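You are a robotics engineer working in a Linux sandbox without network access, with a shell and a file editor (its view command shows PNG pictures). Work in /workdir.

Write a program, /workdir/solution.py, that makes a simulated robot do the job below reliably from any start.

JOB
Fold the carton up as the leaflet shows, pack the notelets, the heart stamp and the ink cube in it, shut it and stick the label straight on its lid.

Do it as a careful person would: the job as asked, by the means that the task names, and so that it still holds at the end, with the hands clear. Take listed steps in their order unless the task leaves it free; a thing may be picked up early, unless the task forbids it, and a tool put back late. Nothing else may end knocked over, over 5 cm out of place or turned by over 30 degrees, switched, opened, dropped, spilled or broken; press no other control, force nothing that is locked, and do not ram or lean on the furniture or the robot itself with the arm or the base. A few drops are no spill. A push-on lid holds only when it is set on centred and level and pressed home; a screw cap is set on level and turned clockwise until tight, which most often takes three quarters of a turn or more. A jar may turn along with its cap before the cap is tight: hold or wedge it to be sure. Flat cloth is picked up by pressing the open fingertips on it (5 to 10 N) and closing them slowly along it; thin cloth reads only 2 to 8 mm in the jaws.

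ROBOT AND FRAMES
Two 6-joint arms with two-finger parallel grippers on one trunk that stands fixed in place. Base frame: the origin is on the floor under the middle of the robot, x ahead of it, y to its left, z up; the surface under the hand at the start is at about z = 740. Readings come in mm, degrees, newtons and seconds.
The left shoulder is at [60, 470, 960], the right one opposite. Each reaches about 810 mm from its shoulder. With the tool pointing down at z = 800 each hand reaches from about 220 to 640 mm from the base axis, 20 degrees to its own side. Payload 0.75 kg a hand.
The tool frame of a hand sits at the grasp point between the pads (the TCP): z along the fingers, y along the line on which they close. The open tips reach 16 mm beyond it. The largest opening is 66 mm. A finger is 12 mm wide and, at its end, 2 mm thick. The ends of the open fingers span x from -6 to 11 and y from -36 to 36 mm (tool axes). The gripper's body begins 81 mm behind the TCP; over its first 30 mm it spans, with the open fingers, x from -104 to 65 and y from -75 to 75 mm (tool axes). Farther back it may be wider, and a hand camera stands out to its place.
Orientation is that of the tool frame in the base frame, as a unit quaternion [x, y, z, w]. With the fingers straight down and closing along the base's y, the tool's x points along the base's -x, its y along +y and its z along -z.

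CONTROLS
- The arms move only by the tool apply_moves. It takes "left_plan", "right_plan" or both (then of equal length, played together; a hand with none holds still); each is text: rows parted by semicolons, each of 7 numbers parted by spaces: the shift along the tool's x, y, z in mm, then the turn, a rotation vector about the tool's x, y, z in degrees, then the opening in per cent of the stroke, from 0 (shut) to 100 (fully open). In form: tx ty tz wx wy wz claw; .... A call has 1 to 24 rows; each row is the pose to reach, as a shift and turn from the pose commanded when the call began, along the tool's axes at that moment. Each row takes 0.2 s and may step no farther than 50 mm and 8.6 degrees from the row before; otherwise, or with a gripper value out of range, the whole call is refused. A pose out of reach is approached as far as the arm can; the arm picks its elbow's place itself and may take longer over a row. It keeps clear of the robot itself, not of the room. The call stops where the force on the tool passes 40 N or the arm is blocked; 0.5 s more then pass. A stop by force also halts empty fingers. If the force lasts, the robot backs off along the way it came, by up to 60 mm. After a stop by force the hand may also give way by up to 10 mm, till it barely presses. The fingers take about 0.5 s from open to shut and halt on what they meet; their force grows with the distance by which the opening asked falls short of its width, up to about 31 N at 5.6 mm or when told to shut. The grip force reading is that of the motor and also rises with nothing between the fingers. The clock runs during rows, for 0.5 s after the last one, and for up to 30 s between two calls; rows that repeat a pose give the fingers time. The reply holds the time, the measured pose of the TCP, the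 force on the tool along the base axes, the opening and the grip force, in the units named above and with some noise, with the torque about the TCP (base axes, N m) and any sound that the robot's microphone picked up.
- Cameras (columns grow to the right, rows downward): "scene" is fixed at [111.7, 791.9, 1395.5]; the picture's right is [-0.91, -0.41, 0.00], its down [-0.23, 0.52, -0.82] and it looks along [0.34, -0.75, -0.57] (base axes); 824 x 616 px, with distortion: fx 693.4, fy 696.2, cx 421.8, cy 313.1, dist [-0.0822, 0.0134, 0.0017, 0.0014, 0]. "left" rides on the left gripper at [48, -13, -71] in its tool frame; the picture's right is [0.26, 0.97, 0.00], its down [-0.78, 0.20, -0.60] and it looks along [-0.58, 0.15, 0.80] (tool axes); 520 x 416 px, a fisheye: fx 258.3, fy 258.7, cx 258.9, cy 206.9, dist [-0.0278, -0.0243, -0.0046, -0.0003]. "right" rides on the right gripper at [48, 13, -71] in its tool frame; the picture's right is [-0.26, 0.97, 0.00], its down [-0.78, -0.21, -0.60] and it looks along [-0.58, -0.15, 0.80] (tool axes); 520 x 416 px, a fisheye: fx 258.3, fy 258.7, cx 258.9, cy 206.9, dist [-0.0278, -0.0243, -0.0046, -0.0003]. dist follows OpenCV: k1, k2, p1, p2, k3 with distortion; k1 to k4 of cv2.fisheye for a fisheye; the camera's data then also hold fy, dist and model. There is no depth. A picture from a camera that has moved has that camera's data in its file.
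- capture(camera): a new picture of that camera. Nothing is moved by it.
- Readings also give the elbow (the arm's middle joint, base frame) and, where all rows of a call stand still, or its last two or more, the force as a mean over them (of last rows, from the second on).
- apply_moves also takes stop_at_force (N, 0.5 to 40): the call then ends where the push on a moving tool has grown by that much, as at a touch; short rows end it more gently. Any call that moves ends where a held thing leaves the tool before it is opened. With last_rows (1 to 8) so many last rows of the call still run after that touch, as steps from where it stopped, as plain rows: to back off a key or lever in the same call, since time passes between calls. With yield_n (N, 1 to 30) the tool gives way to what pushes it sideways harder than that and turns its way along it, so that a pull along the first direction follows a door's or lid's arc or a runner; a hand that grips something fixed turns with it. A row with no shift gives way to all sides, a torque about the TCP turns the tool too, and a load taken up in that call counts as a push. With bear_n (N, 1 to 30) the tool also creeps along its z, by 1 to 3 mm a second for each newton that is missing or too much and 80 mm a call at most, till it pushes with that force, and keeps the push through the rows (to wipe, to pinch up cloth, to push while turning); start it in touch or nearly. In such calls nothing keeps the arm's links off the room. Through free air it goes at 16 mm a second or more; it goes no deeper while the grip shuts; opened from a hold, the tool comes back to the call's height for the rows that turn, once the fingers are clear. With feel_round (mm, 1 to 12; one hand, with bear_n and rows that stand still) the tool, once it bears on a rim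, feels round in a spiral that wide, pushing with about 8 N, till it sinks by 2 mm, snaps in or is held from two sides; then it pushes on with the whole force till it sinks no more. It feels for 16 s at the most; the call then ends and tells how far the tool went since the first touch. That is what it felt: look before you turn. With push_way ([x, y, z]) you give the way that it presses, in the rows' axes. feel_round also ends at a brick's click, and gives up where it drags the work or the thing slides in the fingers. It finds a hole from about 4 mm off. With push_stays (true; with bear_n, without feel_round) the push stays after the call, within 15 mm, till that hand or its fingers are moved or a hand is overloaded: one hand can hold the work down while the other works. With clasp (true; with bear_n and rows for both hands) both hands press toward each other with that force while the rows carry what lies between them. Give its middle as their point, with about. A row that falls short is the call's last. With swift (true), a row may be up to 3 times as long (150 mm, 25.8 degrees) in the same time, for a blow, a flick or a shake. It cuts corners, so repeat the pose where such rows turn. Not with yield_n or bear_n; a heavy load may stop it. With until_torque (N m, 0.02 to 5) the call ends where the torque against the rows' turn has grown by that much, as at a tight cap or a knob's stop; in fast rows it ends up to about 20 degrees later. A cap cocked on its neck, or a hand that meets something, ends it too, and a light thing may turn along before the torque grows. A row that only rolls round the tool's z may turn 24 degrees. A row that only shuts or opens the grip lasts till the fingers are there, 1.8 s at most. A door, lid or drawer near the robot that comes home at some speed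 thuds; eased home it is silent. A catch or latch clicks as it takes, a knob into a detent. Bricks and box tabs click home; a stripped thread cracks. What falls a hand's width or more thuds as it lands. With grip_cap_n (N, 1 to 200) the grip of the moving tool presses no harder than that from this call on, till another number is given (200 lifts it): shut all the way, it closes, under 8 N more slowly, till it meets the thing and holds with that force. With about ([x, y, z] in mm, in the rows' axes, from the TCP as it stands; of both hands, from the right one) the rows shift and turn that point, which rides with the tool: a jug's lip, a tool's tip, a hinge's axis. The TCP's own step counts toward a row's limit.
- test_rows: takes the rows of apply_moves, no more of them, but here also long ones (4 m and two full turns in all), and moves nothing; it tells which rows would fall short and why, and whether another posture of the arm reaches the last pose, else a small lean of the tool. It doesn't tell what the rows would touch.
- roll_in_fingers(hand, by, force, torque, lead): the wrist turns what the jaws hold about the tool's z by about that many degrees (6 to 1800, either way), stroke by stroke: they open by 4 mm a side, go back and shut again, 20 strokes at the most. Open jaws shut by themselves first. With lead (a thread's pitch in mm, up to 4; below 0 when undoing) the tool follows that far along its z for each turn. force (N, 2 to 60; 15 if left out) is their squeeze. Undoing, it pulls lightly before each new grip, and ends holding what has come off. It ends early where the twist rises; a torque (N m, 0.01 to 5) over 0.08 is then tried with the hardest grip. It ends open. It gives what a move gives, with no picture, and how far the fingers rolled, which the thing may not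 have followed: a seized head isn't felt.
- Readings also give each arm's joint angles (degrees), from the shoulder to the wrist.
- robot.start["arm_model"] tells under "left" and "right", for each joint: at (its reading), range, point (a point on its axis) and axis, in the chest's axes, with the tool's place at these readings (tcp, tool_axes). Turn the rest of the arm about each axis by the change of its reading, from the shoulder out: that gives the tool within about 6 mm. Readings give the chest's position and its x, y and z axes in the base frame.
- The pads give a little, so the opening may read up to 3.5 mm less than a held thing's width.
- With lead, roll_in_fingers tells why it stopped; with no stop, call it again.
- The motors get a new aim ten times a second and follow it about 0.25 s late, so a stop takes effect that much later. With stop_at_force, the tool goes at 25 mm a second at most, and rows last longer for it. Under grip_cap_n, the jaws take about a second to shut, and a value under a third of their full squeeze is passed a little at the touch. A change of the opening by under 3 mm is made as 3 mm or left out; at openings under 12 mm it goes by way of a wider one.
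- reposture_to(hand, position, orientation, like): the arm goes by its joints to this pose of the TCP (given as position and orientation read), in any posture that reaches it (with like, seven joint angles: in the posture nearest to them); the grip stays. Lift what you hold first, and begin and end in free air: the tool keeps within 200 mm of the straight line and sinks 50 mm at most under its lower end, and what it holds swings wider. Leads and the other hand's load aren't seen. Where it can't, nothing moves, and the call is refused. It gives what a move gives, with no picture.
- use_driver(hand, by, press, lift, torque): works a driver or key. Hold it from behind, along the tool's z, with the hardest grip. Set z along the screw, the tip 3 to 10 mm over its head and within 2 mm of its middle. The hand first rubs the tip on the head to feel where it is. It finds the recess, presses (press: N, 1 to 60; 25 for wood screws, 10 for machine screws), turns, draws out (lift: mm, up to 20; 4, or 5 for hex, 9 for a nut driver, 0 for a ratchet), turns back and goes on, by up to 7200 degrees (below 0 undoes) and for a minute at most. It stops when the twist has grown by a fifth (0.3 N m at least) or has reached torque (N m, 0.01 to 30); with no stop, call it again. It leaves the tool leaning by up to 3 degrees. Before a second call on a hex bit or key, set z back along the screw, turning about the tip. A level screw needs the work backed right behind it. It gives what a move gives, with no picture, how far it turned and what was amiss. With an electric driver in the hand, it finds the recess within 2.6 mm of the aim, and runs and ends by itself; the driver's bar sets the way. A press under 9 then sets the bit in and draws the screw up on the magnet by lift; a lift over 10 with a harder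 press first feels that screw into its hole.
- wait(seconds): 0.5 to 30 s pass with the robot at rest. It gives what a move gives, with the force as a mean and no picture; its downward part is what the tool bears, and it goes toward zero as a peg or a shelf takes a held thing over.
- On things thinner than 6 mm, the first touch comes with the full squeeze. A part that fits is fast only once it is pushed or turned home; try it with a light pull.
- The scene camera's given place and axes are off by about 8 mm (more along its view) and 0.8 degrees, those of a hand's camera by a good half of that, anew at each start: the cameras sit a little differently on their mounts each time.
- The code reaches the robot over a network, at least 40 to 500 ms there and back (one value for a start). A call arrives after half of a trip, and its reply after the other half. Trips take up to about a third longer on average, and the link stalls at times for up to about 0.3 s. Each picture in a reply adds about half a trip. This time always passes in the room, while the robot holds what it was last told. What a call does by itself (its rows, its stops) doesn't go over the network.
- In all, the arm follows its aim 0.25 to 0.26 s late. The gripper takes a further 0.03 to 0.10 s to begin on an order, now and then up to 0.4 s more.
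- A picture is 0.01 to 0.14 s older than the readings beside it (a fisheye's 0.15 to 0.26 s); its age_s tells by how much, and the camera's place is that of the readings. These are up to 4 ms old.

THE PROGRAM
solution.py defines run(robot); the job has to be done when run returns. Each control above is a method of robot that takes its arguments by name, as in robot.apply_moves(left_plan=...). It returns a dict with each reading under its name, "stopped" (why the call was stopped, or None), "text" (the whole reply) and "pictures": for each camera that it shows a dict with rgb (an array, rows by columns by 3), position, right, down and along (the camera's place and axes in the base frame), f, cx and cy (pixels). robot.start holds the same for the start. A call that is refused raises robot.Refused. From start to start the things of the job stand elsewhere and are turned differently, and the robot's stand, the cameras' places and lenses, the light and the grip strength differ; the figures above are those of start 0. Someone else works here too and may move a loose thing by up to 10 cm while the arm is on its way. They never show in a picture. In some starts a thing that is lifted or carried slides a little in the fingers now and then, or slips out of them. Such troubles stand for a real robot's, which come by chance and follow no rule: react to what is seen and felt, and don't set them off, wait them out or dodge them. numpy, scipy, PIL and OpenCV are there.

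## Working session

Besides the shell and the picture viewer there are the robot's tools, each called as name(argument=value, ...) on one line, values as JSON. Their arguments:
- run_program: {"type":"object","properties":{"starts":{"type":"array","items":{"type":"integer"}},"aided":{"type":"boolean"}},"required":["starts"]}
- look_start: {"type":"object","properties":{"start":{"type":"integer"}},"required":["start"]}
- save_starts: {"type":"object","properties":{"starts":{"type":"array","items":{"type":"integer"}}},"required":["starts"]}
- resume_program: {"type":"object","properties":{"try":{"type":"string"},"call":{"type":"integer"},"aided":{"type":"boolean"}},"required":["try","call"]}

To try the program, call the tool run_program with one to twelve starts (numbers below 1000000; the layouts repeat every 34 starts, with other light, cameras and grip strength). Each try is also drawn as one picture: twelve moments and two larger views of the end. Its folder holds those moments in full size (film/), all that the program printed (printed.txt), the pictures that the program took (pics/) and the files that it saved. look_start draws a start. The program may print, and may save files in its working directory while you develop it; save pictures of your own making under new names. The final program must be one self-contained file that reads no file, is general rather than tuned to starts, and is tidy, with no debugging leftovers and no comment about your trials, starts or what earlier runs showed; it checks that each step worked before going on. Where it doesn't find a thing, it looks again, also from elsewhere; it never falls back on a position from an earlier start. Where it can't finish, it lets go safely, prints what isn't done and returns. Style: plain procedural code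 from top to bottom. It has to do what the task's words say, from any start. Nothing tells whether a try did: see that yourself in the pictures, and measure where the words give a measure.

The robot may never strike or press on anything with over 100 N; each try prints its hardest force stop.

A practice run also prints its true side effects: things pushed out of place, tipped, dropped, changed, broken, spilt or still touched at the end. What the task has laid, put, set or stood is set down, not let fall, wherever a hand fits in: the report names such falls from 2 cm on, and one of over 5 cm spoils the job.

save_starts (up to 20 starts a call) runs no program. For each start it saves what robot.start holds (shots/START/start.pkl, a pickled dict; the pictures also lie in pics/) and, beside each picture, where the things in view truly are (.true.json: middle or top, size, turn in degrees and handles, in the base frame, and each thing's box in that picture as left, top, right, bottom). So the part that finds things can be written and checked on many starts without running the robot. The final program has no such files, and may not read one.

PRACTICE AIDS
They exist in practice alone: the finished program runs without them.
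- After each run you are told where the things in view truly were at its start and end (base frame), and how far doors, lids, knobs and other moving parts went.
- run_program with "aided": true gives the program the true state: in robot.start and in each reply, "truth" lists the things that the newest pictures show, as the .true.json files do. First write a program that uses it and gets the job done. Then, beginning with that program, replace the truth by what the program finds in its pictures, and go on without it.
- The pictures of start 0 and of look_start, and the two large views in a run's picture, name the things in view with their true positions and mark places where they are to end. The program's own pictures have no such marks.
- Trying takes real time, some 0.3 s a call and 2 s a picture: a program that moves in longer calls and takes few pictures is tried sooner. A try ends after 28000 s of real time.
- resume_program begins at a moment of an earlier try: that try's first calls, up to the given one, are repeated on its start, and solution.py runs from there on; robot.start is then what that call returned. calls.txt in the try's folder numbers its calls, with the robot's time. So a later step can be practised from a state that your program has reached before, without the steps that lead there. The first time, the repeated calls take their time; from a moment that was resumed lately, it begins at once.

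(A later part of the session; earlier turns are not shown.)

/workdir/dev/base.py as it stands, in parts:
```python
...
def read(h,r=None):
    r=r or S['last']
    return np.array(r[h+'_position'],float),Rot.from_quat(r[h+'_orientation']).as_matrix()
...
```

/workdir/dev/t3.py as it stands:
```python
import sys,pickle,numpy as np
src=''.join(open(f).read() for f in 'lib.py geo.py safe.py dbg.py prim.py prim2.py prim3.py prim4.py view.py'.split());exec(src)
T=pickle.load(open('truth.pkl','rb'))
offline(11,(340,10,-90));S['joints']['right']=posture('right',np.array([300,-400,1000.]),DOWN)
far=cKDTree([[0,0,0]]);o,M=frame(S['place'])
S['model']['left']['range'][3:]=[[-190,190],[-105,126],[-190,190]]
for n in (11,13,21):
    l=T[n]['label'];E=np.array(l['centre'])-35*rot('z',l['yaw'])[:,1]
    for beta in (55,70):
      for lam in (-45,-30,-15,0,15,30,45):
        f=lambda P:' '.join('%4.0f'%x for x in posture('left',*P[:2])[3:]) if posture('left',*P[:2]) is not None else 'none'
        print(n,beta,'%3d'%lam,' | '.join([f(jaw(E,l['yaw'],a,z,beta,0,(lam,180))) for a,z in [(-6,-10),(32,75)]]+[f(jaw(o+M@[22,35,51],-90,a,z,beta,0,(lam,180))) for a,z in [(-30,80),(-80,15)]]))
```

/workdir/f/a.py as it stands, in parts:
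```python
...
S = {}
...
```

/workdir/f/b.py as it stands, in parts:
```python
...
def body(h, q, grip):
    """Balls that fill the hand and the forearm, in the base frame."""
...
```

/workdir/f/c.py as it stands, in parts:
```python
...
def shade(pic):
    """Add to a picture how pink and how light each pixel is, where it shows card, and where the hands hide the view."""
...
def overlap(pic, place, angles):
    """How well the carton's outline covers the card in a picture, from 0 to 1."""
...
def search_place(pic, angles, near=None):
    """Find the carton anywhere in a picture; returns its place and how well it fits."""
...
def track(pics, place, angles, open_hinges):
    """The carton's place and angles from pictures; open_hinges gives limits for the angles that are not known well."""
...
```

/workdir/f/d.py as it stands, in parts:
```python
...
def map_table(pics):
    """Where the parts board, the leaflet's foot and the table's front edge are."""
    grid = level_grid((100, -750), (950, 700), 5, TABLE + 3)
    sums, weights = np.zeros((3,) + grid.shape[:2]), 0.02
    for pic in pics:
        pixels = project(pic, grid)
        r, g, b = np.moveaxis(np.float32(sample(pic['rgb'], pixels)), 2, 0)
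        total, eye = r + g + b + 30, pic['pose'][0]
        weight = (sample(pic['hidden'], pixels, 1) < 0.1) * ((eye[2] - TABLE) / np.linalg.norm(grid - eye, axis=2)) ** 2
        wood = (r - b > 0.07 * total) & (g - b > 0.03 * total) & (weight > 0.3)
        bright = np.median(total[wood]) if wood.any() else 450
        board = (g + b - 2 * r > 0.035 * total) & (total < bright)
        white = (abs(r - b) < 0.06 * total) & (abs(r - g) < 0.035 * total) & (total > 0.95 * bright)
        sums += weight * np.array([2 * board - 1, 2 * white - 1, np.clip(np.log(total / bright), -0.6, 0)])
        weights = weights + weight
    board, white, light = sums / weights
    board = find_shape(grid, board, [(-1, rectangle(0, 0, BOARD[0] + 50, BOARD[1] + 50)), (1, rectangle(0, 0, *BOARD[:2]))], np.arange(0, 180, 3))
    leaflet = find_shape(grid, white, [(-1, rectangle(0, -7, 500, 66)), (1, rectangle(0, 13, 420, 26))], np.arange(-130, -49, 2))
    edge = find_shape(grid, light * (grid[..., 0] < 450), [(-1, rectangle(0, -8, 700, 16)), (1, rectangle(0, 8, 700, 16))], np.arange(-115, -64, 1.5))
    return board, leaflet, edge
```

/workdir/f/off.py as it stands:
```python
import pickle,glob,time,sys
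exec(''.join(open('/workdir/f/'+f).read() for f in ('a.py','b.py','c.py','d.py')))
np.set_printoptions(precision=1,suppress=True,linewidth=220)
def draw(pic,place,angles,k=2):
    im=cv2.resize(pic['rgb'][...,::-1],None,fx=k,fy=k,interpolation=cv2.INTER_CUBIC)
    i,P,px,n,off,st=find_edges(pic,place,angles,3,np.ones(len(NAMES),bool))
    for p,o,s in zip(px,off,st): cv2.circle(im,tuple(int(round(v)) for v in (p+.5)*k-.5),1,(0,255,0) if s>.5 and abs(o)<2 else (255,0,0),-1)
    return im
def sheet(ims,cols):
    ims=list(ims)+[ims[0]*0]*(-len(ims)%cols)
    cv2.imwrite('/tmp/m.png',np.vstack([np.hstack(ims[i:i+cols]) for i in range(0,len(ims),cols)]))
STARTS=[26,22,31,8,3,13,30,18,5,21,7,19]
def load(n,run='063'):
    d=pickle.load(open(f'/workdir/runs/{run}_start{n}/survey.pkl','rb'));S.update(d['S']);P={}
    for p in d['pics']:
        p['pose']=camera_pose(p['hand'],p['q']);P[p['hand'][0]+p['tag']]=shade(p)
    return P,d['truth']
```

```bash
cd /workdir/f; python3 t3.py | cut -c1-200; python3 - <<'E'
import pickle,numpy as np
T=pickle.load(open('/workdir/dev/truth.pkl','rb'))
for n in range(34):
    t=T[n];f=lambda k:'%4.0f %4.0f %4.0f'%(*t[k]['centre'][:2],t[k]['yaw']) if k in t else '-'
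    print(n,'|',f('carton'),'|',f('label'),'|',f('notelets'),'|',f('heart stamp'),'|',f('ink cube'))
E
```

```text
26 |0.93 -1 -5 -1 -1 |0.95 1 -6 -5 -0 |0.91 -3 -6 -2 -2 |0.93 0 -8 -7 -1 |0.77 -3 -7 -2 -1 |0.82 3 -9 -9 -1 |0.81 6 -8 0 -0 |0.89 8 -8 -1 -0 4.9s
      board 0.43 [-7. -3.  1.] leaflet 0.96 [710. 160. -84.] edge 0.16 [ 300. -110.  -91.] 0.6s
22 |0.95 -6 0 -2 -1 |0.95 -5 0 -4 -0 |0.93 -6 0 -2 -0 |0.95 -3 2 -5 -1 |0.85 -7 1 -1 0 |0.92 -3 3 -5 -1 |0.88 -4 -3 -1 -0 |0.90 -3 -3 -1 -0 4.9s
      board 0.65 [-10.   0.  -2.] leaflet 0.95 [570. -85. -86.] edge 0.17 [195.  80. -91.] 0.7s
31 |0.95 1 2 -2 -0 |0.95 1 1 -3 -0 |0.90 0 2 -5 -0 |0.91 1 0 -5 -1 |0.55 226 2 -2 -5 |0.91 3 -0 -6 -0 |0.85 2 -3 -1 0 |0.89 3 -2 -2 0 4.9s
      board 0.77 [ 0. -1. -1.] leaflet 0.95 [600.  40. -96.] edge 0.10 [ 205.  -290.   -89.5] 0.6s
 8 |0.96 -11 1 -3 -0 |0.97 -8 -0 -5 -1 |0.91 -9 -1 -5 -1 |0.93 -7 -2 -6 -2 |0.88 -8 -0 -5 -1 |0.92 -6 -2 -6 -1 |0.88 -5 -5 -3 -1 |0.93 -4 -3 -3 -1 5.2s
      board 0.75 [-9.  1.  0.] leaflet 0.97 [610. -65. -98.] edge 0.15 [ 195. -115.  -91.] 0.7s
 3 |0.92 -5 6 -1 1 |0.94 -4 6 -3 0 |0.91 -6 6 -1 -1 |0.95 -3 6 -5 -0 |0.80 -6 6 -2 1 |0.86 -3 6 -6 0 |0.89 -8 2 -2 0 |0.92 -8 2 -2 1 5.0s
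      board 0.02 [-393. -421.  -83.] leaflet 0.94 [555.  10. -84.] edge 0.14 [ 190.  -165.   -89.5] 0.6s
13 |0.97 1 6 -4 1 |0.95 1 4 -4 1 |0.92 3 6 -5 1 |0.94 5 5 -6 1 |0.89 4 5 -5 1 |0.92 6 5 -7 1 |0.86 -7 5 -2 0 |0.90 -6 5 -3 0 5.0s
      board 0.76 [3. 6. 2.] leaflet 0.96 [ 585.  -30. -106.] edge 0.13 [ 205.  -285.   -89.5] 0.6s
30 |0.93 -6 6 -0 0 |0.96 -2 6 -2 0 |0.90 -4 4 -3 1 |0.94 -1 4 -5 0 |0.88 -4 5 -2 -0 |0.92 -1 4 -5 0 |0.85 -8 -0 -1 -0 |0.92 -7 1 -3 -0 5.0s
      board 0.34 [-6.  3.  1.] leaflet 0.94 [555.  65. -78.] edge 0.15 [190.  235.  -89.5] 0.7s
18 |0.93 -3 3 -1 0 |0.97 -2 3 -3 1 |0.90 -1 4 -4 -0 |0.94 -1 3 -6 0 |0.48 163 -573 -2 25 |0.91 -2 3 -6 1 |0.82 -8 -1 -2 1 |0.92 -7 -0 -2 1 5.6s
      board 0.57 [-3.  4.  2.] leaflet 0.95 [ 765.   35. -106.] edge 0.18 [295.  -90.  -89.5] 0.6s
 5 |0.95 -3 0 -2 -0 |0.95 -3 -2 -4 -0 |0.84 -4 -0 -3 -1 |0.88 -1 -2 -6 -1 |0.86 -5 -2 -2 -0 |0.89 -1 -2 -4 -1 |0.88 5 -2 -1 -1 |0.89 4 -4 -1 -1 6.3s
      board 0.80 [-3. -3. -1.] leaflet 0.92 [550. -60. -84.] edge 0.14 [205. 235. -91.] 0.6s
21 |0.91 2 8 -3 0 |0.94 4 7 -4 -0 |0.92 1 7 -2 -1 |0.95 4 7 -4 -0 |0.80 0 7 -2 0 |0.87 3 7 -5 0 |0.84 -5 2 -0 0 |0.92 -3 3 -3 0 5.7s
      board 0.03 [-359. -425. -136.] leaflet 0.96 [ 685.  130. -100.] edge 0.22 [ 250.  -200.   -89.5] 0.6s
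 7 |0.95 2 4 -2 1 |0.96 2 3 -3 0 |0.93 2 4 -2 -1 |0.94 2 2 -5 -1 |0.84 0 5 -2 1 |0.89 2 2 -9 1 |0.90 -4 2 -3 -0 |0.93 -4 3 -3 0 5.1s
      board 0.09 [-14. 678.  54.] leaflet 0.95 [595.  45. -82.] edge 0.16 [195.  240.  -89.5] 0.6s
19 |0.94 -2 6 -2 0 |0.95 -1 4 -3 -0 |0.94 -1 5 -3 1 |0.95 1 3 -6 0 |0.86 1 5 -2 0 |0.90 2 3 -5 0 |0.89 -4 2 -3 0 |0.92 -4 4 -4 0 6.6s
      board 0.55 [2. 8. 2.] leaflet 0.95 [540. -90. -96.] edge 0.17 [195.    0.  -89.5] 0.6s
0 |  304   48  -75 |  405  385  -53 |  573 -256  103 |  482 -260   92 |  406 -288  105
1 |  343  -11 -101 |  391  384  -68 |  610 -423   49 |  553 -353   38 |  486 -307   51
2 |  336   22  -76 |  336  293 -118 |  473 -409   94 |  383 -399   83 |  303 -415   96
3 |  303  -58 -113 |  349  261  -70 |  409 -346  -75 |  499 -338  -86 |  575 -308  -73
4 |  390   46 -122 |  399  310 -108 |  422 -428  -66 |  510 -407  -77 |  581 -366  -64
5 |  313  -90  -58 |  315  208  -99 |  290 -366  -97 |  376 -393 -108 |  458 -393  -95
6 |  322  152  -78 |  357  411  -53 |  439 -303   73 |  359 -261   62 |  279 -245   75
7 |  284   89 -101 |  342  361 -101 |  341 -352  -62 |  427 -325  -73 |  495 -279  -60
8 |  312  -17  -61 |  384  374 -121 |  337 -389   -8 |  365 -303  -19 |  367 -222   -6
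9 |  418 -133 -114 |  411  299  -76 |  434 -346  179 |  416 -435  168 |  424 -516 -179
10 |  375  -50  -90 |  340  271  -97 |  627 -428   79 |  543 -394   68 |  462 -387   81
11 |  362   33  -90 |  378  384 -123 |  407 -319  -87 |  497 -330  -98 |  577 -316  -85
12 |  387  -72  -87 |  337  250  -62 |  373 -398 -153 |  399 -484 -164 |  444 -552 -151
13 |  366  -27  -68 |  346  416 -120 |  302 -222 -169 |  303 -312 -180 |  328 -389 -167
14 |  353  -37  -92 |  391  210  -79 |  484 -408  128 |  404 -450  117 |  346 -507  130
15 |  310   68 -104 |  378  290  -54 |  317 -225  -92 |  405 -245 -103 |  486 -238  -90
16 |  351   64  -72 |  341  370  -66 |  301 -247  -90 |  390 -264 -101 |  471 -255  -88
17 |  330  -12 -121 |  290  323  -88 |  322 -383  -81 |  412 -386  -92 |  491 -365  -79
18 |  399   33  -63 |  427  368  -75 |  564 -333   11 |  562 -243    0 |  537 -166   13
19 |  275   44 -113 |  349  287 -120 |  408 -317  140 |  338 -374  129 |  292 -442  142
20 |  321 -171 -112 |  347  222 -104 |  500 -455  116 |  412 -479  105 |  344 -523  118
21 |  347   53 -103 |  438  456  -95 |  422 -402  -22 |  470 -325  -33 |  492 -247  -20
22 |  246  -97 -100 |  311  179  -79 |  285 -417 -120 |  353 -476 -131 |  428 -509 -118
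23 |  319   20 -100 |  296  391  -77 |  369 -329 -101 |  454 -362 -112 |  535 -368  -99
24 |  416  -32 -114 |  427  351 -114 |  508 -286  173 |  481 -373  162 |  481 -454  175
25 |  361   59  -99 |  430  328  -79 |  378 -291  -76 |  468 -285  -87 |  544 -256  -74
26 |  403   61 -115 |  477  402  -92 |  562 -296  -90 |  651 -312 -101 |  732 -303  -88
27 |  319  -16  -95 |  325  280 -103 |  455 -362  137 |  382 -417  126 |  335 -483  139
28 |  359   87  -92 |  383  363  -93 |  430 -310  -59 |  514 -278  -70 |  579 -228  -57
29 |  436 -126 -106 |  441  240  -77 |  468 -461  -84 |  558 -468  -95 |  637 -450  -82
30 |  259  106  -78 |  345  430 -100 |  563 -322   78 |  479 -287   67 |  398 -280   80
31 |  363   65 -106 |  402  399  -60 |  319 -192  -67 |  408 -172  -78 |  478 -131  -65
32 |  341   63 -100 |  363  347  -97 |  334 -409  -51 |  414 -365  -62 |  470 -307  -49
33 |  330 -121  -61 |  300  298  -71 |  442 -373  109 |  352 -387   98 |  279 -423  111
```

View /tmp/m.png

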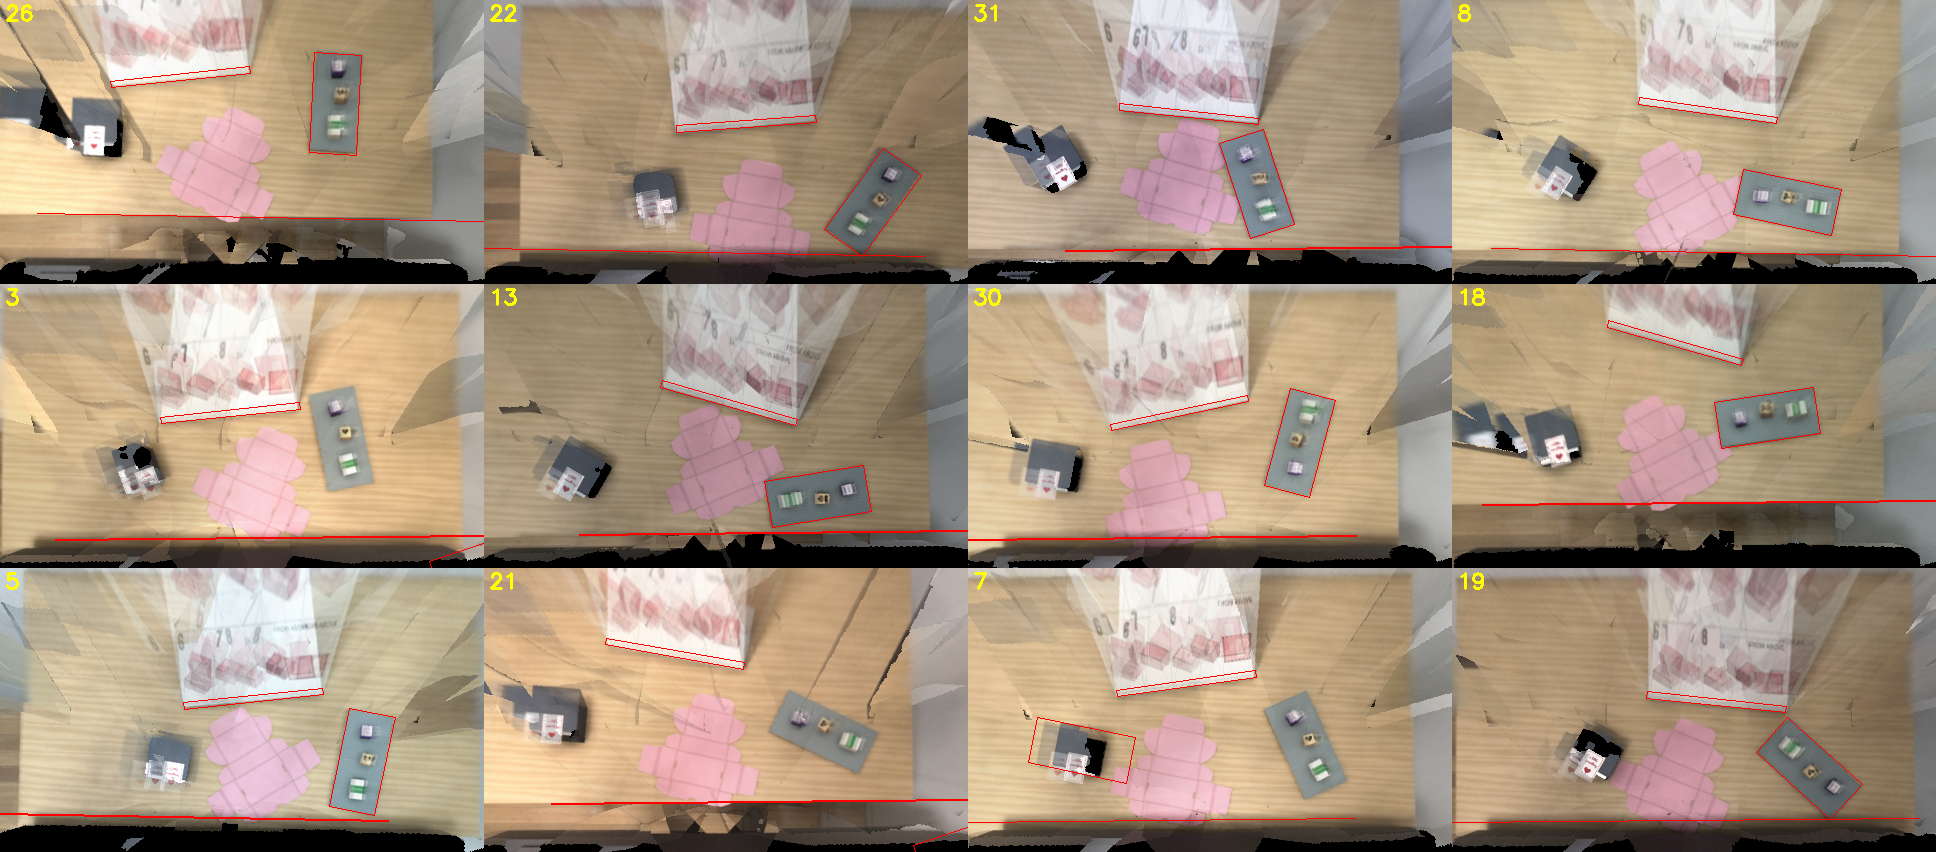

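```bash
cd /workdir/f; python3 - <<'E'
import re
s=open('d.py').read()
s=s.replace("""        bright = np.median(total[wood]) if wood.any() else 450
        board = (g + b - 2 * r > 0.035 * total) & (total < bright)
        white = (abs(r - b) < 0.06 * total) & (abs(r - g) < 0.035 * total) & (total > 0.95 * bright)
""","""        warm = (r - b) / total
        bright, usual = (np.median(total[wood]), np.median(warm[wood])) if wood.any() else (450, 0.13)
        board = (warm < usual - 0.08) & (g + b - 2 * r > -0.04 * total) & (total < bright) & (total > 0.55 * bright)
        white = (abs(warm) < 0.06) & (abs(r - g) < 0.035 * total) & (total > 0.95 * bright)
""")
open('d.py','w').write(s)
E
python3 t3.py | grep board | cut -c1-60
python3 - <<'E'
import pickle,numpy as np
np.set_printoptions(precision=2,suppress=True,linewidth=200)
for n in (0,11):
  s=pickle.load(open(f'/workdir/shots/{n}/start.pkl','rb'))
  for h in('left','right'):
    m=s['arm_model'][h]
    for k in m: print(h,k,np.array(m[k]).tolist())
  print(s['chest position'],s['chest axes'])
E
grep -h -A40 "start 11" /dev/null; cat ../runs/023_start11/printed.txt | cut -c1-200 | head -50
```

```text
      board 0.69 [-2. -3.  1.] leaflet 0.96 [710. 160. -84.]
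      board 0.77 [-5.  0. -2.] leaflet 0.95 [570. -85. -86.]
      board 0.79 [ 0. -1. -1.] leaflet 0.95 [600.  40. -96.]
      board 0.82 [-9.  1.  0.] leaflet 0.97 [610. -65. -98.]
      board 0.71 [-8.  4.  1.] leaflet 0.94 [555.  10. -84.]
      board 0.82 [3. 6. 2.] leaflet 0.96 [ 585.  -30. -106.]
      board 0.75 [-6.  3.  1.] leaflet 0.94 [555.  65. -78.]
      board 0.75 [-3.  4.  2.] leaflet 0.95 [ 765.   35. -10
      board 0.81 [-3. -3. -1.] leaflet 0.92 [550. -60. -84.]
      board 0.70 [ 1. 10. -1.] leaflet 0.96 [ 685.  130. -10
      board 0.78 [1. 3. 0.] leaflet 0.95 [595.  45. -82.] ed
      board 0.77 [-3.  3. -1.] leaflet 0.95 [540. -90. -96.]
left at [60.64, 16.85, 0.0, 68.32, -0.03, 95.78, 60.39]
left range [[-175.0, 175.0], [-104.0, 70.0], [0.0, 0.0], [2.0, 178.0], [-175.0, 175.0], [-105.0, 126.0], [-175.0, 175.0]]
left point [[60.0, 470.0, -48.0], [60.0, 470.0, 0.0], [60.0, 470.0, 0.0], [130.6, 344.5, 269.9], [228.3, 170.8, 286.7], [277.2, 84.0, 295.1], [276.3, 85.5, 190.4]]
left axis [[0.0, 0.0, -1.0], [0.8716, 0.4903, 0.0], [0.0, 0.0, 0.0], [0.8716, 0.4903, 0.0], [-0.4886, 0.8685, -0.0841], [0.8715, 0.4903, 0.0005], [0.0077, -0.0148, 0.9999]]
left slides [False, False, False, False, False, False, False]
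left tcp [275.7, 86.9, 95.4]
left tool_axes [[-1.0, 0.0035, 0.007], [0.0036, 0.9999, 0.0147], [-0.0069, 0.0148, -0.9999]]
right at [36.55, 7.3, 0.0, 85.22, -0.02, 88.38, 36.35]
right range [[-175.0, 175.0], [-104.0, 70.0], [0.0, 0.0], [2.0, 178.0], [-175.0, 175.0], [-105.0, 126.0], [-175.0, 175.0]]
right point [[60.0, -470.0, -48.1], [60.0, -470.0, 0.0], [60.0, -470.0, 0.0], [138.1, -412.1, 290.0], [298.6, -293.1, 281.2], [378.8, -233.6, 276.8], [377.5, -234.6, 172.1]]
right axis [[0.0, 0.0, 1.0], [-0.5956, 0.8033, 0.0], [0.0, 0.0, 0.0], [-0.5956, 0.8033, 0.0], [0.8025, 0.595, -0.0439], [-0.5956, 0.8033, -0.0003], [-0.0123, -0.0095, -0.9999]]
right slides [False, False, False, False, False, False, False]
right tcp [376.4, -235.5, 77.1]
right tool_axes [[-0.9999, -0.0028, 0.0116], [-0.0029, 1.0, -0.0095], [-0.0115, -0.0095, -0.9999]]
[-0.1, -0.0, 959.9] [[1.0, 0.0, 0.0], [0.0, 1.0, 0.0], [0.0, 0.0, 1.0]]
left at [52.95, 21.43, 0.0, 72.61, 0.0, 87.0, 52.73]
left range [[-175.0, 175.0], [-104.0, 70.0], [0.0, 0.0], [2.0, 178.0], [-175.0, 175.0], [-105.0, 126.0], [-175.0, 175.0]]
left point [[60.0, 470.0, -48.0], [60.0, 470.0, 0.0], [60.0, 470.0, 0.0], [159.4, 338.3, 257.5], [279.6, 179.0, 243.4], [339.7, 99.4, 236.3], [338.6, 101.0, 131.6]]
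left axis [[0.0, 0.0, -1.0], [0.7981, 0.6025, 0.0], [0.0, 0.0, 0.0], [0.7981, 0.6025, 0.0], [-0.601, 0.7961, 0.0706], [0.7981, 0.6025, 0.0], [0.0111, -0.0146, 0.9998]]
left slides [False, False, False, False, False, False, False]
left tcp [337.6, 102.3, 36.6]
left tool_axes [[-0.9999, 0.0029, 0.0103], [0.0031, 0.9999, 0.0145], [-0.0103, 0.0146, -0.9998]]
right at [41.31, 9.68, 0.0, 79.82, -0.03, 91.41, 41.04]
right range [[-175.0, 175.0], [-104.0, 70.0], [0.0, 0.0], [2.0, 178.0], [-175.0, 175.0], [-105.0, 126.0], [-175.0, 175.0]]
right point [[60.0, -470.0, -48.1], [60.0, -470.0, 0.0], [60.0, -470.0, 0.0], [142.0, -398.0, 285.7], [292.2, -265.9, 287.5], [367.3, -199.9, 288.3], [366.1, -201.1, 183.6]]
right axis [[0.0, 0.0, 1.0], [-0.6601, 0.7512, 0.0], [0.0, 0.0, 0.0], [-0.6601, 0.7512, 0.0], [0.7512, 0.6601, 0.0088], [-0.6601, 0.7512, -0.0005], [-0.0116, -0.0108, -0.9999]]
right slides [False, False, False, False, False, False, False]
right tcp [365.1, -202.1, 88.6]
right tool_axes [[-0.9999, -0.0038, 0.0108], [-0.0039, 0.9999, -0.0108], [-0.0108, -0.0108, -0.9999]]
[-0.1, -0.1, 960.0] [[1.0, 0.0, 0.0], [0.0, 1.0, 0.0], [0.0, 0.0, 1.0]]
[68] dragged |  | [351  64 741] -90 t0 | L[-43.4   0.5  92.9] e[0.2 0.7 1. ] w66
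closed out [-114.6  -70.2   -1. ] in [-56.5 -70.3   0. ] w 58.1 gf 8.7 [0.0, 0.1]
roll out [-92.4 -69.9  21.8] in [-56.9 -69.9   1. ] w 41.1 gf 0.1 [0.0, 0.1]
[76] pinched |  | [352  62 741] -90 t0 | L[-90.  -71.8  91.6] e[0.6 0.3 2.2] w66
closed out [-115.1  -70.6   -0.9] in [-58.3 -70.7   0.1] w 56.8 gf 8.5 [0.1, 0.3]
roll out [-95.5 -69.6  23. ] in [-58.7 -69.9   1.1] w 42.8 gf 0.1 [0.1, 10.8]
[84] pinched | Lfe=11 | [353  59 741] -90 t0 | L[-92.1 -72.3  92.1] e[0.6 0.4 2.6] w66
[93] shut | Lfe=55 Rbe=0 | [353  58 741] -90 t0 | L[-84.6 -71.   17.7] e[0.1 0.  0.9] w1 R[59.9 31.5  5.3] e[ 3.   8.4 -1.2] w0
[98] held | Lfe=-4 Rbe=2 Rfe=-1 Rout=2 | [355  56 743] -90 t1 | L[-96.2 -34.6  21.6] e[-3.3 -1.2 -0.8] w1 R[61.3 33.   5.4] e[ 4.5  9.9 -1.2] w0
[103] free | F=72 Lfe=7 Rbe=1 Rout=1 | [354  56 741] -90 t0 |
closed out [-115.5   61.7   -2. ] in [-54.7  61.7  -0.4] w 60.9 gf 8.9 [0.0, 0.2]
roll out [-104.7   61.9   26.7] in [-55.1  61.9   0.4] w 56.1 gf 8.7 [0.1, 43.7]
[112] pinched | F=72 Lbe=20 Lfe=7 Lwing=0 | [355  57 741] -90 t0 | L[-87.1  60.9  88.4] e[-0.5 -0.1 -0.4] w66
[121] shut | F=72 Lbe=56 Lwing=0 Rbe=1 | [355  57 741] -90 t0 | L[-87.3  69.9  21. ] e[ 0.8 -1.1 -0.7] w1 R[ 62.3 -12.4   5.3] e[ 4.9  8.7 -1.8] w0
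[126] held | Lbe=1 Lwing=0 Rbe=-1 Rout=2 Rtop=1 | [355  57 744] -90 t2 | L[-100.    39.5   26.2] e[-1.  -0.5  1.2] w1 R[ 63.8 -11.7   5.4] e[ 6.4  9.5 -1.8] w0
[131] free | F=72 Lbe=11 Lwing=0 Rbe=-1 Rwing=1 Rout=1 Rtop=1 | [355  57 741] -90 t0 | L[-149.2   89.8   86.9] e[ 1.  -1.6 -1.8] w27
MARK walls call 131
[139] shut | F=80 Lfe=7 Rbe=-1 Rtop=2 | [356  56 741] -90 t0 | L[-96.2 -46.8  25.8] e[0.6 0.2 1.8] w1 R[110.8   2.4   4.5] e[ 2.   0.6 -2.6] w0
[142] held | F=79 Lbe=11 Lfe=120 Rbe=-1 Rtop=2 | [356  56 741] -90 t0 | L[-61.1 -29.6  28.5] e[0.5 0.3 1.6] w1 R[110.9   2.5   4.5] e[ 2.1  0.7 -2.6] w0
[145] free | B=55 F=72 Lfe=69 Rbe=-1 Rwing=1 Rtop=2 | [356  56 741] -90 t0 | R[110.2   1.5   4.5] e[ 2.1  0.8 -2.6] w0
[148] shut | Lbe=11 Lwing=0 Rbe=-1 Rtop=2 | [356  56 742] -90 t1 | L[-100.3   51.6   23.5] e[ 0.1 -0.  -0.2] w1 R[110.2   1.6   4.5] e[ 2.1  0.9 -2.6] w0
[151] held | B=61 Lbe=120 Lfe=69 Lwing=0 Rbe=-1 Rout=1 Rtop=2 | [356  56 742] -90 t1 | L[-59.5  36.1  32.8] e[0.1 1.  0.7] w1 R[110.2   1.6   4.5] e[ 2.   0.9 -2.5] w0
[154] free | Lbe=69 Lfe=69 Lwing=0 lid=-2 Rbe=-1 Rwing=1 Rtop=2 | [356  56 741] -90 t0 | R[109.9   1.6   4.5] e[ 1.9  0.9 -2.5] w0
MARK e2 call 159
[166] dragged | B=52 F=72 Lbe=69 Lfe=69 Lwing=0 lid=-1 Rwing=1 | [353   2 741] -89 t0 | L[-111.5   -2.1   94.7] e[0.8 1.2 3.2] w66
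[174] shut | F=80 Lbe=69 Lfe=69 Ltop=1 Rfe=-0 Rtop=1 | [353   2 741] -89 t0 | L[-117.     2.9    3.7] e[-3.8  2.2 -3.8] w0 R[ 96.1 -49.4  25.6] e[-0.9  0.5  2.2] w1
[177] held | F=80 Lbe=69 Lfe=69 Ltop=2 Rbe=-1 Rfe=120 Rtop=1 | [353   2 741] -89 t0 | L[-117.     3.     3.7] e[-3.8  2.3 -3.8] w0 R[ 60.7 -29.2  29. ] e[-0.9  0.7  2. ] w1
[180] free | F=72 Lbe=69 Lfe=69 Ltop=2 Rfe=69 Rtop=1 | [353   2 741] -89 t0 | L[-116.8    3.2    3.7] e[-3.8  2.3 -3.8] w0
[183] shut | Lbe=69 Lfe=69 Ltop=2 Rbe=-2 Rwing=1 Rtop=1 | [353   2 742] -89 t0 | L[-116.8    3.2    3.7] e[-3.8  2.3 -3.8] w0 R[100.2  56.8  19.4] e[-0.7 -0.1 -1.6] w2
[186] held | B=61 Lbe=69 Lfe=69 Lout=1 Ltop=2 Rbe=119 Rfe=69 Rwing=1 | [352   2 743] -89 t1 | L[-116.8    3.2    3.7] e[-3.8  2.3 -3.8] w0 R[59.6 34.5 32.5] e[-0.  -0.7  0.4] w1
[189] free | Lbe=69 Lfe=69 Ltop=2 lid=-2 Rbe=69 Rfe=69 Rwing=1 | [352   2 741] -89 t0 | L[-117.1    3.2    3.7] e[-3.8  2.3 -3.8] w0
MARK ears call 195
closed out [178.  -26.   -0.8] in [123.3 -26.2   0.4] w 54.7 gf 8.8 [1.4, -0.0]
roll out [168.3 -26.3  28.5] in [123.6 -26.4   1.2] w 52.4 gf 8.7 [1.9, 37.3]
[203] pinched | Lfe=69 Ltop=1 Rbe=69 Rfe=73 Rin=17 Rwing=1 Rtop=1 | [352  10 741] -91 t0 | R[162.4 -22.4  91. ] e[-0.1 -0.8  1.2] w66
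[212] shut | B=54 F=66 Lbe=69 Lfe=69 Rbe=69 Rfe=73 Rin=34 Rout=9 Rtop=9 | [351  10 741] -92 t0 | L[-15.1   0.9   3.1] e[-1.5 -0.7 -3.3] w0 R[145.3  -1.3  30.1] e[-2.  -1.3  3.3] w1
[216] held | B=51 F=66 Lbe=69 Lfe=69 Rbe=91 Rfe=92 Rin=7 Rout=91 Rtop=-2 | [351  10 741] -92 t0 | L[-15.2   0.7   2.8] e[-1.6 -0.9 -3.6] w0 R[71.8 -2.1 80.5] e[ 1.7 -2.1 -4.3] w1
[219] free | B=51 F=66 Lbe=69 Lfe=69 Ltop=1 Rbe=69 Rfe=73 Rin=16 | [351  10 741] -92 t0 | L[-15.4   1.6   2.8] e[-1.6 -0.9 -3.6] w0
MARK up call 219
```

```bash
cd /workdir/runs; ls 062_start11 | head -30; ls 062_start11/pics | head -5; tail -3 062_start11/calls.txt | cut -c1-250; grep -il "stop" 0[3-6]*_start11/calls.txt | head; grep -ih "stop" 062_start11/calls.txt | cut -c1-200 | head; grep -h NOTE 03[5-9]_start11/printed.txt 04*_start11/printed.txt 05*_start11/printed.txt 06*/printed.txt| cut -c1-150 | sed 's/NOTE [0-9]*//' | sort | uniq -c | sort -rn | head -20; df -h /workdir | tail -1; ls */seen_*.pkl | tr '\n' ' '; cat ../f/t1.py; cat 049_start11/printed.txt | cut -c1-170 | tail -42
```

```text
calls.txt
film
film.png
mark_576.pkl
mark_579.pkl
mark_582.pkl
mark_585.pkl
mark_588.pkl
mark_591.pkl
mark_594.pkl
mark_597.pkl
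mark_600.pkl
mark_603.pkl
mark_606.pkl
mark_609.pkl
mark_612.pkl
mark_629.pkl
mark_646.pkl
mark_649.pkl
mark_laid.pkl
mark_smooth.pkl
pics
printed.txt
solution.py
641_left.json
641_left.png
648_left.json
648_left.png
649_right.json
647 1005.3 s apply_moves
648 1005.4 s capture
649 1005.5 s capture
      7     stops so far 1, the hardest at 40 N
      4     stopped in row 4 (right hand) the held thing left the tool; the commanded pose is now the measured one
      2     stopped in row 1 (right hand) the force on the tool changed by as much as was asked; the commanded pose now lies on the row's line, as far 
      2     heard click
      1     stopped in row 6 (left hand) the force on the tool passed its limit at 40 N (the readings are from after the stop) (hand on the other arm)
      1     stopped in row 5 (right hand) the held thing left the tool; the commanded pose is now the measured one
      1     stopped in row 5 (right hand) the force on the tool passed its limit at 40 N (the readings are from after the stop); the commanded pose is
      1     stopped in row 5 (left hand) the held thing left the tool; the commanded pose is now the measured one
      1     stopped in row 5 (left hand) the force on the tool passed its limit at 41 N (the readings are from after the stop); the commanded pose is 
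      1     stopped in row 4 (right hand) the force on the tool passed its limit at 40 N (the readings are from after the stop); the commanded pose is
      1     stopped in row 4 (left hand) the force on the tool passed its limit at 40 N (the readings are from after the stop); the commanded pose is 
      1     stopped in row 3 (left hand) the force on the tool passed its limit at 42 N (the readings are from after the stop); the commanded pose is 
      1     stopped in row 2 (right hand) the held thing left the tool; the commanded pose is now the measured one
      1     right hand out of reach, approached as far as the arm can row 19 (row 19: the arm would meet the other arm; short by 3.0 mm and 1.0 degree
      1     right hand out of reach, approached as far as the arm can row 1 (row 1: the arm would meet the robot's body; short by 6.0 mm and 1.0 degre
/dev/vda        252G  2.5G   79G   4% /
034_start11/seen_e2.pkl 034_start11/seen_e4.pkl 034_start11/seen_w0.pkl 034_start11/seen_w1.pkl 035_start11/seen_e2.pkl 035_start11/seen_e4.pkl 035_start11/seen_l_in.pkl 035_start11/seen_l_up.pkl 035_start11/seen_r_in.pkl 035_start11/seen_r_up.pkl 035_start11/seen_w1.pkl 036_start11/seen_l_in.pkl 036_start11/seen_l_up.pkl 036_start11/seen_r_in.pkl 036_start11/seen_r_up.pkl 037_start11/seen_l_up.pkl 037_start11/seen_r_up.pkl 038_start11/seen_l_in.pkl 038_start11/seen_l_up.pkl 038_start11/seen_r_up.pkl 039_start11/seen_l_in.pkl 040_start11/seen_l_in.pkl 041_start11/seen_l_in.pkl 041_start11/seen_l_up.pkl 041_start11/seen_r_up.pkl 044_start11/seen_l_in.pkl 044_start11/seen_r_in.pkl 046_start11/seen_l_in.pkl 046_start11/seen_r_in.pkl 047_start11/seen_r_in.pkl 048_start11/seen_r_in.pkl 049_start11/seen_r_in.pkl 050_start11/seen_r_wing.pkl 053_start11/seen_l_wing.pkl 053_start11/seen_r_wing.pkl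 053_start11/seen_tuck.pkl 054_start11/seen_packed.pkl 054_start11/seen_shut.pkl 055_start11/seen_shut.pkl 056_start11/seen_shut.pkl exec(open('/workdir/f/off.py').read())
import types
st=pickle.load(open('/workdir/runs/056_start11/mark_shut.pkl','rb'));S.update(st);S['load']=dict(left=0,right=0)
rng=np.random.default_rng(0);ims=[]
OPEN={'w1':['front','back','lid'],'e2':['left front ear','left back ear'],'e4':['right front ear','right back ear'],'r_up':['right outer'],'l_up':['left outer'],'r_in':['right top'],'l_wing':['lid','left wing'],'tuck':['lid','tuck'],'shut':['lid'],'packed':['lid']}
for f in '035/w1 035/e2 035/e4 038/r_up 038/l_up 049/r_in 044/r_in 053/l_wing 053/tuck 054/packed 055/shut 056/shut'.split():
    r,t=f.split('/');d=pickle.load(open(f'/workdir/runs/{r}_start11/seen_{t}.pkl','rb'))
    for p in d['pics']:
        p['hands']=body(p['hand'],p['q'],100);shade(p);A=dict(d['angles']);B={k:v+rng.normal()*1.5*(abs(v)>3) for k,v in A.items()};O={}
        for k in OPEN[t]:
            if t=='r_up' and p['hand']=='left': continue
            B[k]+=rng.uniform(-12,12);O[k]=(B[k]-25,B[k]+25)
        t0=time.time();pl,C,q=track([p],d['place']+rng.uniform(-1,1,3)*[6,6,3],B,O)
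        print(f,p['hand'][0],'%.1fs q%.2f iou %.2f'%(time.time()-t0,q,overlap(p,pl,C)),pl-d['place'],' '.join('%s:%.0f%+.0f'%(k,A.get(k,0),C[k]-A.get(k,0)) for k in C if k in O or abs(C[k]-A.get(k,0))>3))
        ims.append(draw(p,pl,C)[80:640,200:840])
sheet([ims[i] for i in (0,2,5,6,13,19)],3)
[364] ready | F=88 Lbe=89 Lin=84 Lout=89 Ltop=95 Rbe=89 Rfe=89 Rin=63 Rout=89 Rtop=100 | [339   9 741] -90 t0 | L[-22.  -12.3   1.1] e[-0.3 -0.2 -0.1] w0 R[67.8 -4.3 19.1
      Rout=89.1 Rtop=99.7 Rin=63.1 gf 3.7 15.6 [-4.3, -5.0, 5.4]
   NOTE 365 stopped in row 4 (right hand) the held thing left the tool; the commanded pose is now the measured one
[367] up | Rin=100 Rtop=75 | [339  10 741] -90 t0 | L[-22.4 -12.6   1.2] e[-0.7 -0.5 -0. ] w0 R[71.8 -4.5 20.5] e[-0.1 -0.   0.1] w12
      Rout=89.4 Rtop=74.8 Rin=100.2 gf 0.1 11.6 [-2.6, -5.0, 0.2]
[369] up | Rin=106 | [339  10 741] -89 t0 | L[-22.8 -12.5   1.2] e[-1.1 -0.4 -0. ] w0 R[71.2  0.4 29.3] e[-1.1  0.4  4.3] w8
      Rout=89.6 Rtop=73.1 Rin=105.7 gf 0.1 7.8 [2.2, 3.2, -6.2]
[371] up |  | [339  10 741] -90 t0 | L[-22.9 -12.7   1.2] e[-1.2 -0.6 -0. ] w0 R[71.4  0.6 30.1] e[-2.2  0.6  3.1] w5
      Rout=89.7 Rtop=73.8 Rin=106.5 gf 27.2 5.4 [3.8, 7.6, -4.1]
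[373] shut |  | [338  10 741] -90 t0 | L[-22.9 -13.3   0.9] e[-1.2 -1.2 -0.2] w0 R[71.6 -1.2 30. ] e[ 0.2 -1.9 -0.1] w5
      Rout=89.7 Rtop=73.5 Rin=106.8 gf 17.1 5.4 [2.0, 4.3, -2.7]
   NOTE 374 heard click
[375] push 3 | Rin=92 Rtop=89 | [338  10 741] -90 t0 | L[-23.  -13.3   0.8] e[-1.3 -1.2 -0.3] w0 R[71.5 -1.3 28.7] e[ 0.1 -2.   1.6] w6
      Rout=89.5 Rtop=88.6 Rin=91.9 gf 17.9 5.8 [2.1, 3.6, 19.7]
[379] open | B=89 Lfe=89 | [338  10 741] -90 t0 | L[-23.1 -13.4   0.8] e[-1.4 -1.3 -0.3] w0 R[ 71.5 -10.1  83.9] e[-0.6 -1.6  0.4] w40
      Rout=89.4 Rtop=88.0 Rin=91.2 gf 0.2 39.8 [0.7, -0.2, -4.9]
[390] r_in | Rwing=3 | [338  10 741] -90 t0 |
MARK rolled call 390
```

```bash
cd /workdir/f; cat > t4.py <<'E'
exec(open('/workdir/f/off.py').read())
st=pickle.load(open('/workdir/runs/056_start11/mark_shut.pkl','rb'));S.update(st);S['load']=dict(left=0,right=0)
rng=np.random.default_rng(0)
for f in '035/w1 035/e4 038/l_up 049/r_in 053/tuck 054/packed 056/shut'.split():
    r,t=f.split('/');d=pickle.load(open(f'/workdir/runs/{r}_start11/seen_{t}.pkl','rb'))
    for p in d['pics'][:1]:
        p['hands']=body(p['hand'],p['q'],100);shade(p);A=dict(d['angles']);out=f
        for dist in (0,10,15,25,50,100):
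            a=rng.uniform(0,6.3);g=d['place']+[dist*np.cos(a),dist*np.sin(a),rng.uniform(-1,1)*dist/5]
            pl,C,q=track([p],g,A,{});out+=' | %d: q%.2f i%.2f e%.0f'%(dist,q,overlap(p,pl,C),np.linalg.norm((pl-d['place'])[:2]))
        t0=time.time();pl,iou=search_place(p,A,g);pl,C,q=track([p],pl,A,{})
        print(out,'|| %.2f %.2f'%(iou,q),pl-d['place'],'%.1fs'%(time.time()-t0))
E
python3 t4.py; python3 - <<'E'
import pickle,numpy as np
T=pickle.load(open('/workdir/dev/truth.pkl','rb'))
print(sorted({round(t['label']['centre'][2],1) for t in T.values()} if isinstance(T,dict) else {round(t['label']['centre'][2],1) for t in T}))
print(T[0]['label'],T[0]['notelets'],T[0]['carton'],list(T[0]))
E
```

```text
035/w1 | 0: q0.86 i0.84 e1 | 10: q0.87 i0.84 e1 | 15: q0.87 i0.84 e1 | 25: q0.86 i0.84 e1 | 50: q0.18 i0.19 e44 | 100: q0.08 i0.38 e86 || 0.85 0.86 [-0.8 -0.3 -0.7] 0.4s
035/e4 | 0: q0.91 i0.92 e1 | 10: q0.91 i0.92 e1 | 15: q0.91 i0.92 e1 | 25: q0.91 i0.92 e1 | 50: q0.16 i0.52 e47 | 100: q0.08 i0.48 e96 || 0.92 0.91 [ 1.2 -0.1 -0. ] 0.4s
038/l_up | 0: q0.88 i0.81 e1 | 10: q0.87 i0.81 e1 | 15: q0.80 i0.80 e1 | 25: q0.80 i0.80 e2 | 50: q0.08 i0.44 e58 | 100: q0.12 i0.08 e97 || 0.82 0.88 [-0.5  1.2 -0.4] 0.4s
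049/r_in | 0: q0.88 i0.84 e1 | 10: q0.88 i0.84 e1 | 15: q0.88 i0.84 e1 | 25: q0.88 i0.84 e1 | 50: q0.67 i0.83 e2 | 100: q0.14 i0.28 e93 || 0.85 0.88 [-0.4  0.8 -0.4] 0.4s
053/tuck | 0: q0.86 i0.80 e1 | 10: q0.86 i0.80 e1 | 15: q0.86 i0.80 e1 | 25: q0.86 i0.80 e1 | 50: q0.19 i0.40 e54 | 100: q0.20 i0.34 e97 || 0.76 0.86 [-0.1  0.5  0.2] 0.4s
054/packed | 0: q0.85 i0.70 e1 | 10: q0.86 i0.70 e1 | 15: q0.85 i0.70 e1 | 25: q0.86 i0.70 e1 | 50: q0.13 i0.47 e42 | 100: q0.07 i0.05 e120 || 0.71 0.85 [ 0.   0.8 -0.1] 0.4s
056/shut | 0: q0.86 i0.47 e0 | 10: q0.90 i0.48 e1 | 15: q0.91 i0.48 e1 | 25: q0.32 i0.25 e31 | 50: q0.38 i0.21 e44 | 100: q0.09 i0.04 e89 || 0.50 0.87 [-0.4  0.2 -0.2] 0.4s
[815.0]
{'name': 'label', 'centre': [405.0, 385.0, 815.0], 'size': [48.0, 70.0, 0.0], 'yaw': -53.0, 'tilt': 0, 'foot_top_z': [815.0, 816.0], 'box': [396, 204, 413, 224]} {'name': 'notelets', 'centre': [573.0, -256.0, 755.0], 'size': [36.0, 56.0, 18.0], 'yaw': 103.0, 'tilt': 0, 'foot_top_z': [746.0, 764.0]} {'name': 'carton', 'centre': [304.0, 48.0, 741.0], 'size': [151.0, 92.0, 2.0], 'yaw': -75.0, 'tilt': 0, 'foot_top_z': [740.0, 742.0], 'box': [170, 67, 280, 129]} ['carton', 'notelets', 'carton inside', 'heart stamp', 'ink cube', 'label', 'gift box parts board', 'carton left outer wall', 'carton left front ear', 'carton front wall', 'carton right inner wall', 'carton left wall top', 'carton left back ear', 'carton back wall', 'carton left inner wall', 'carton right wall top']
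```

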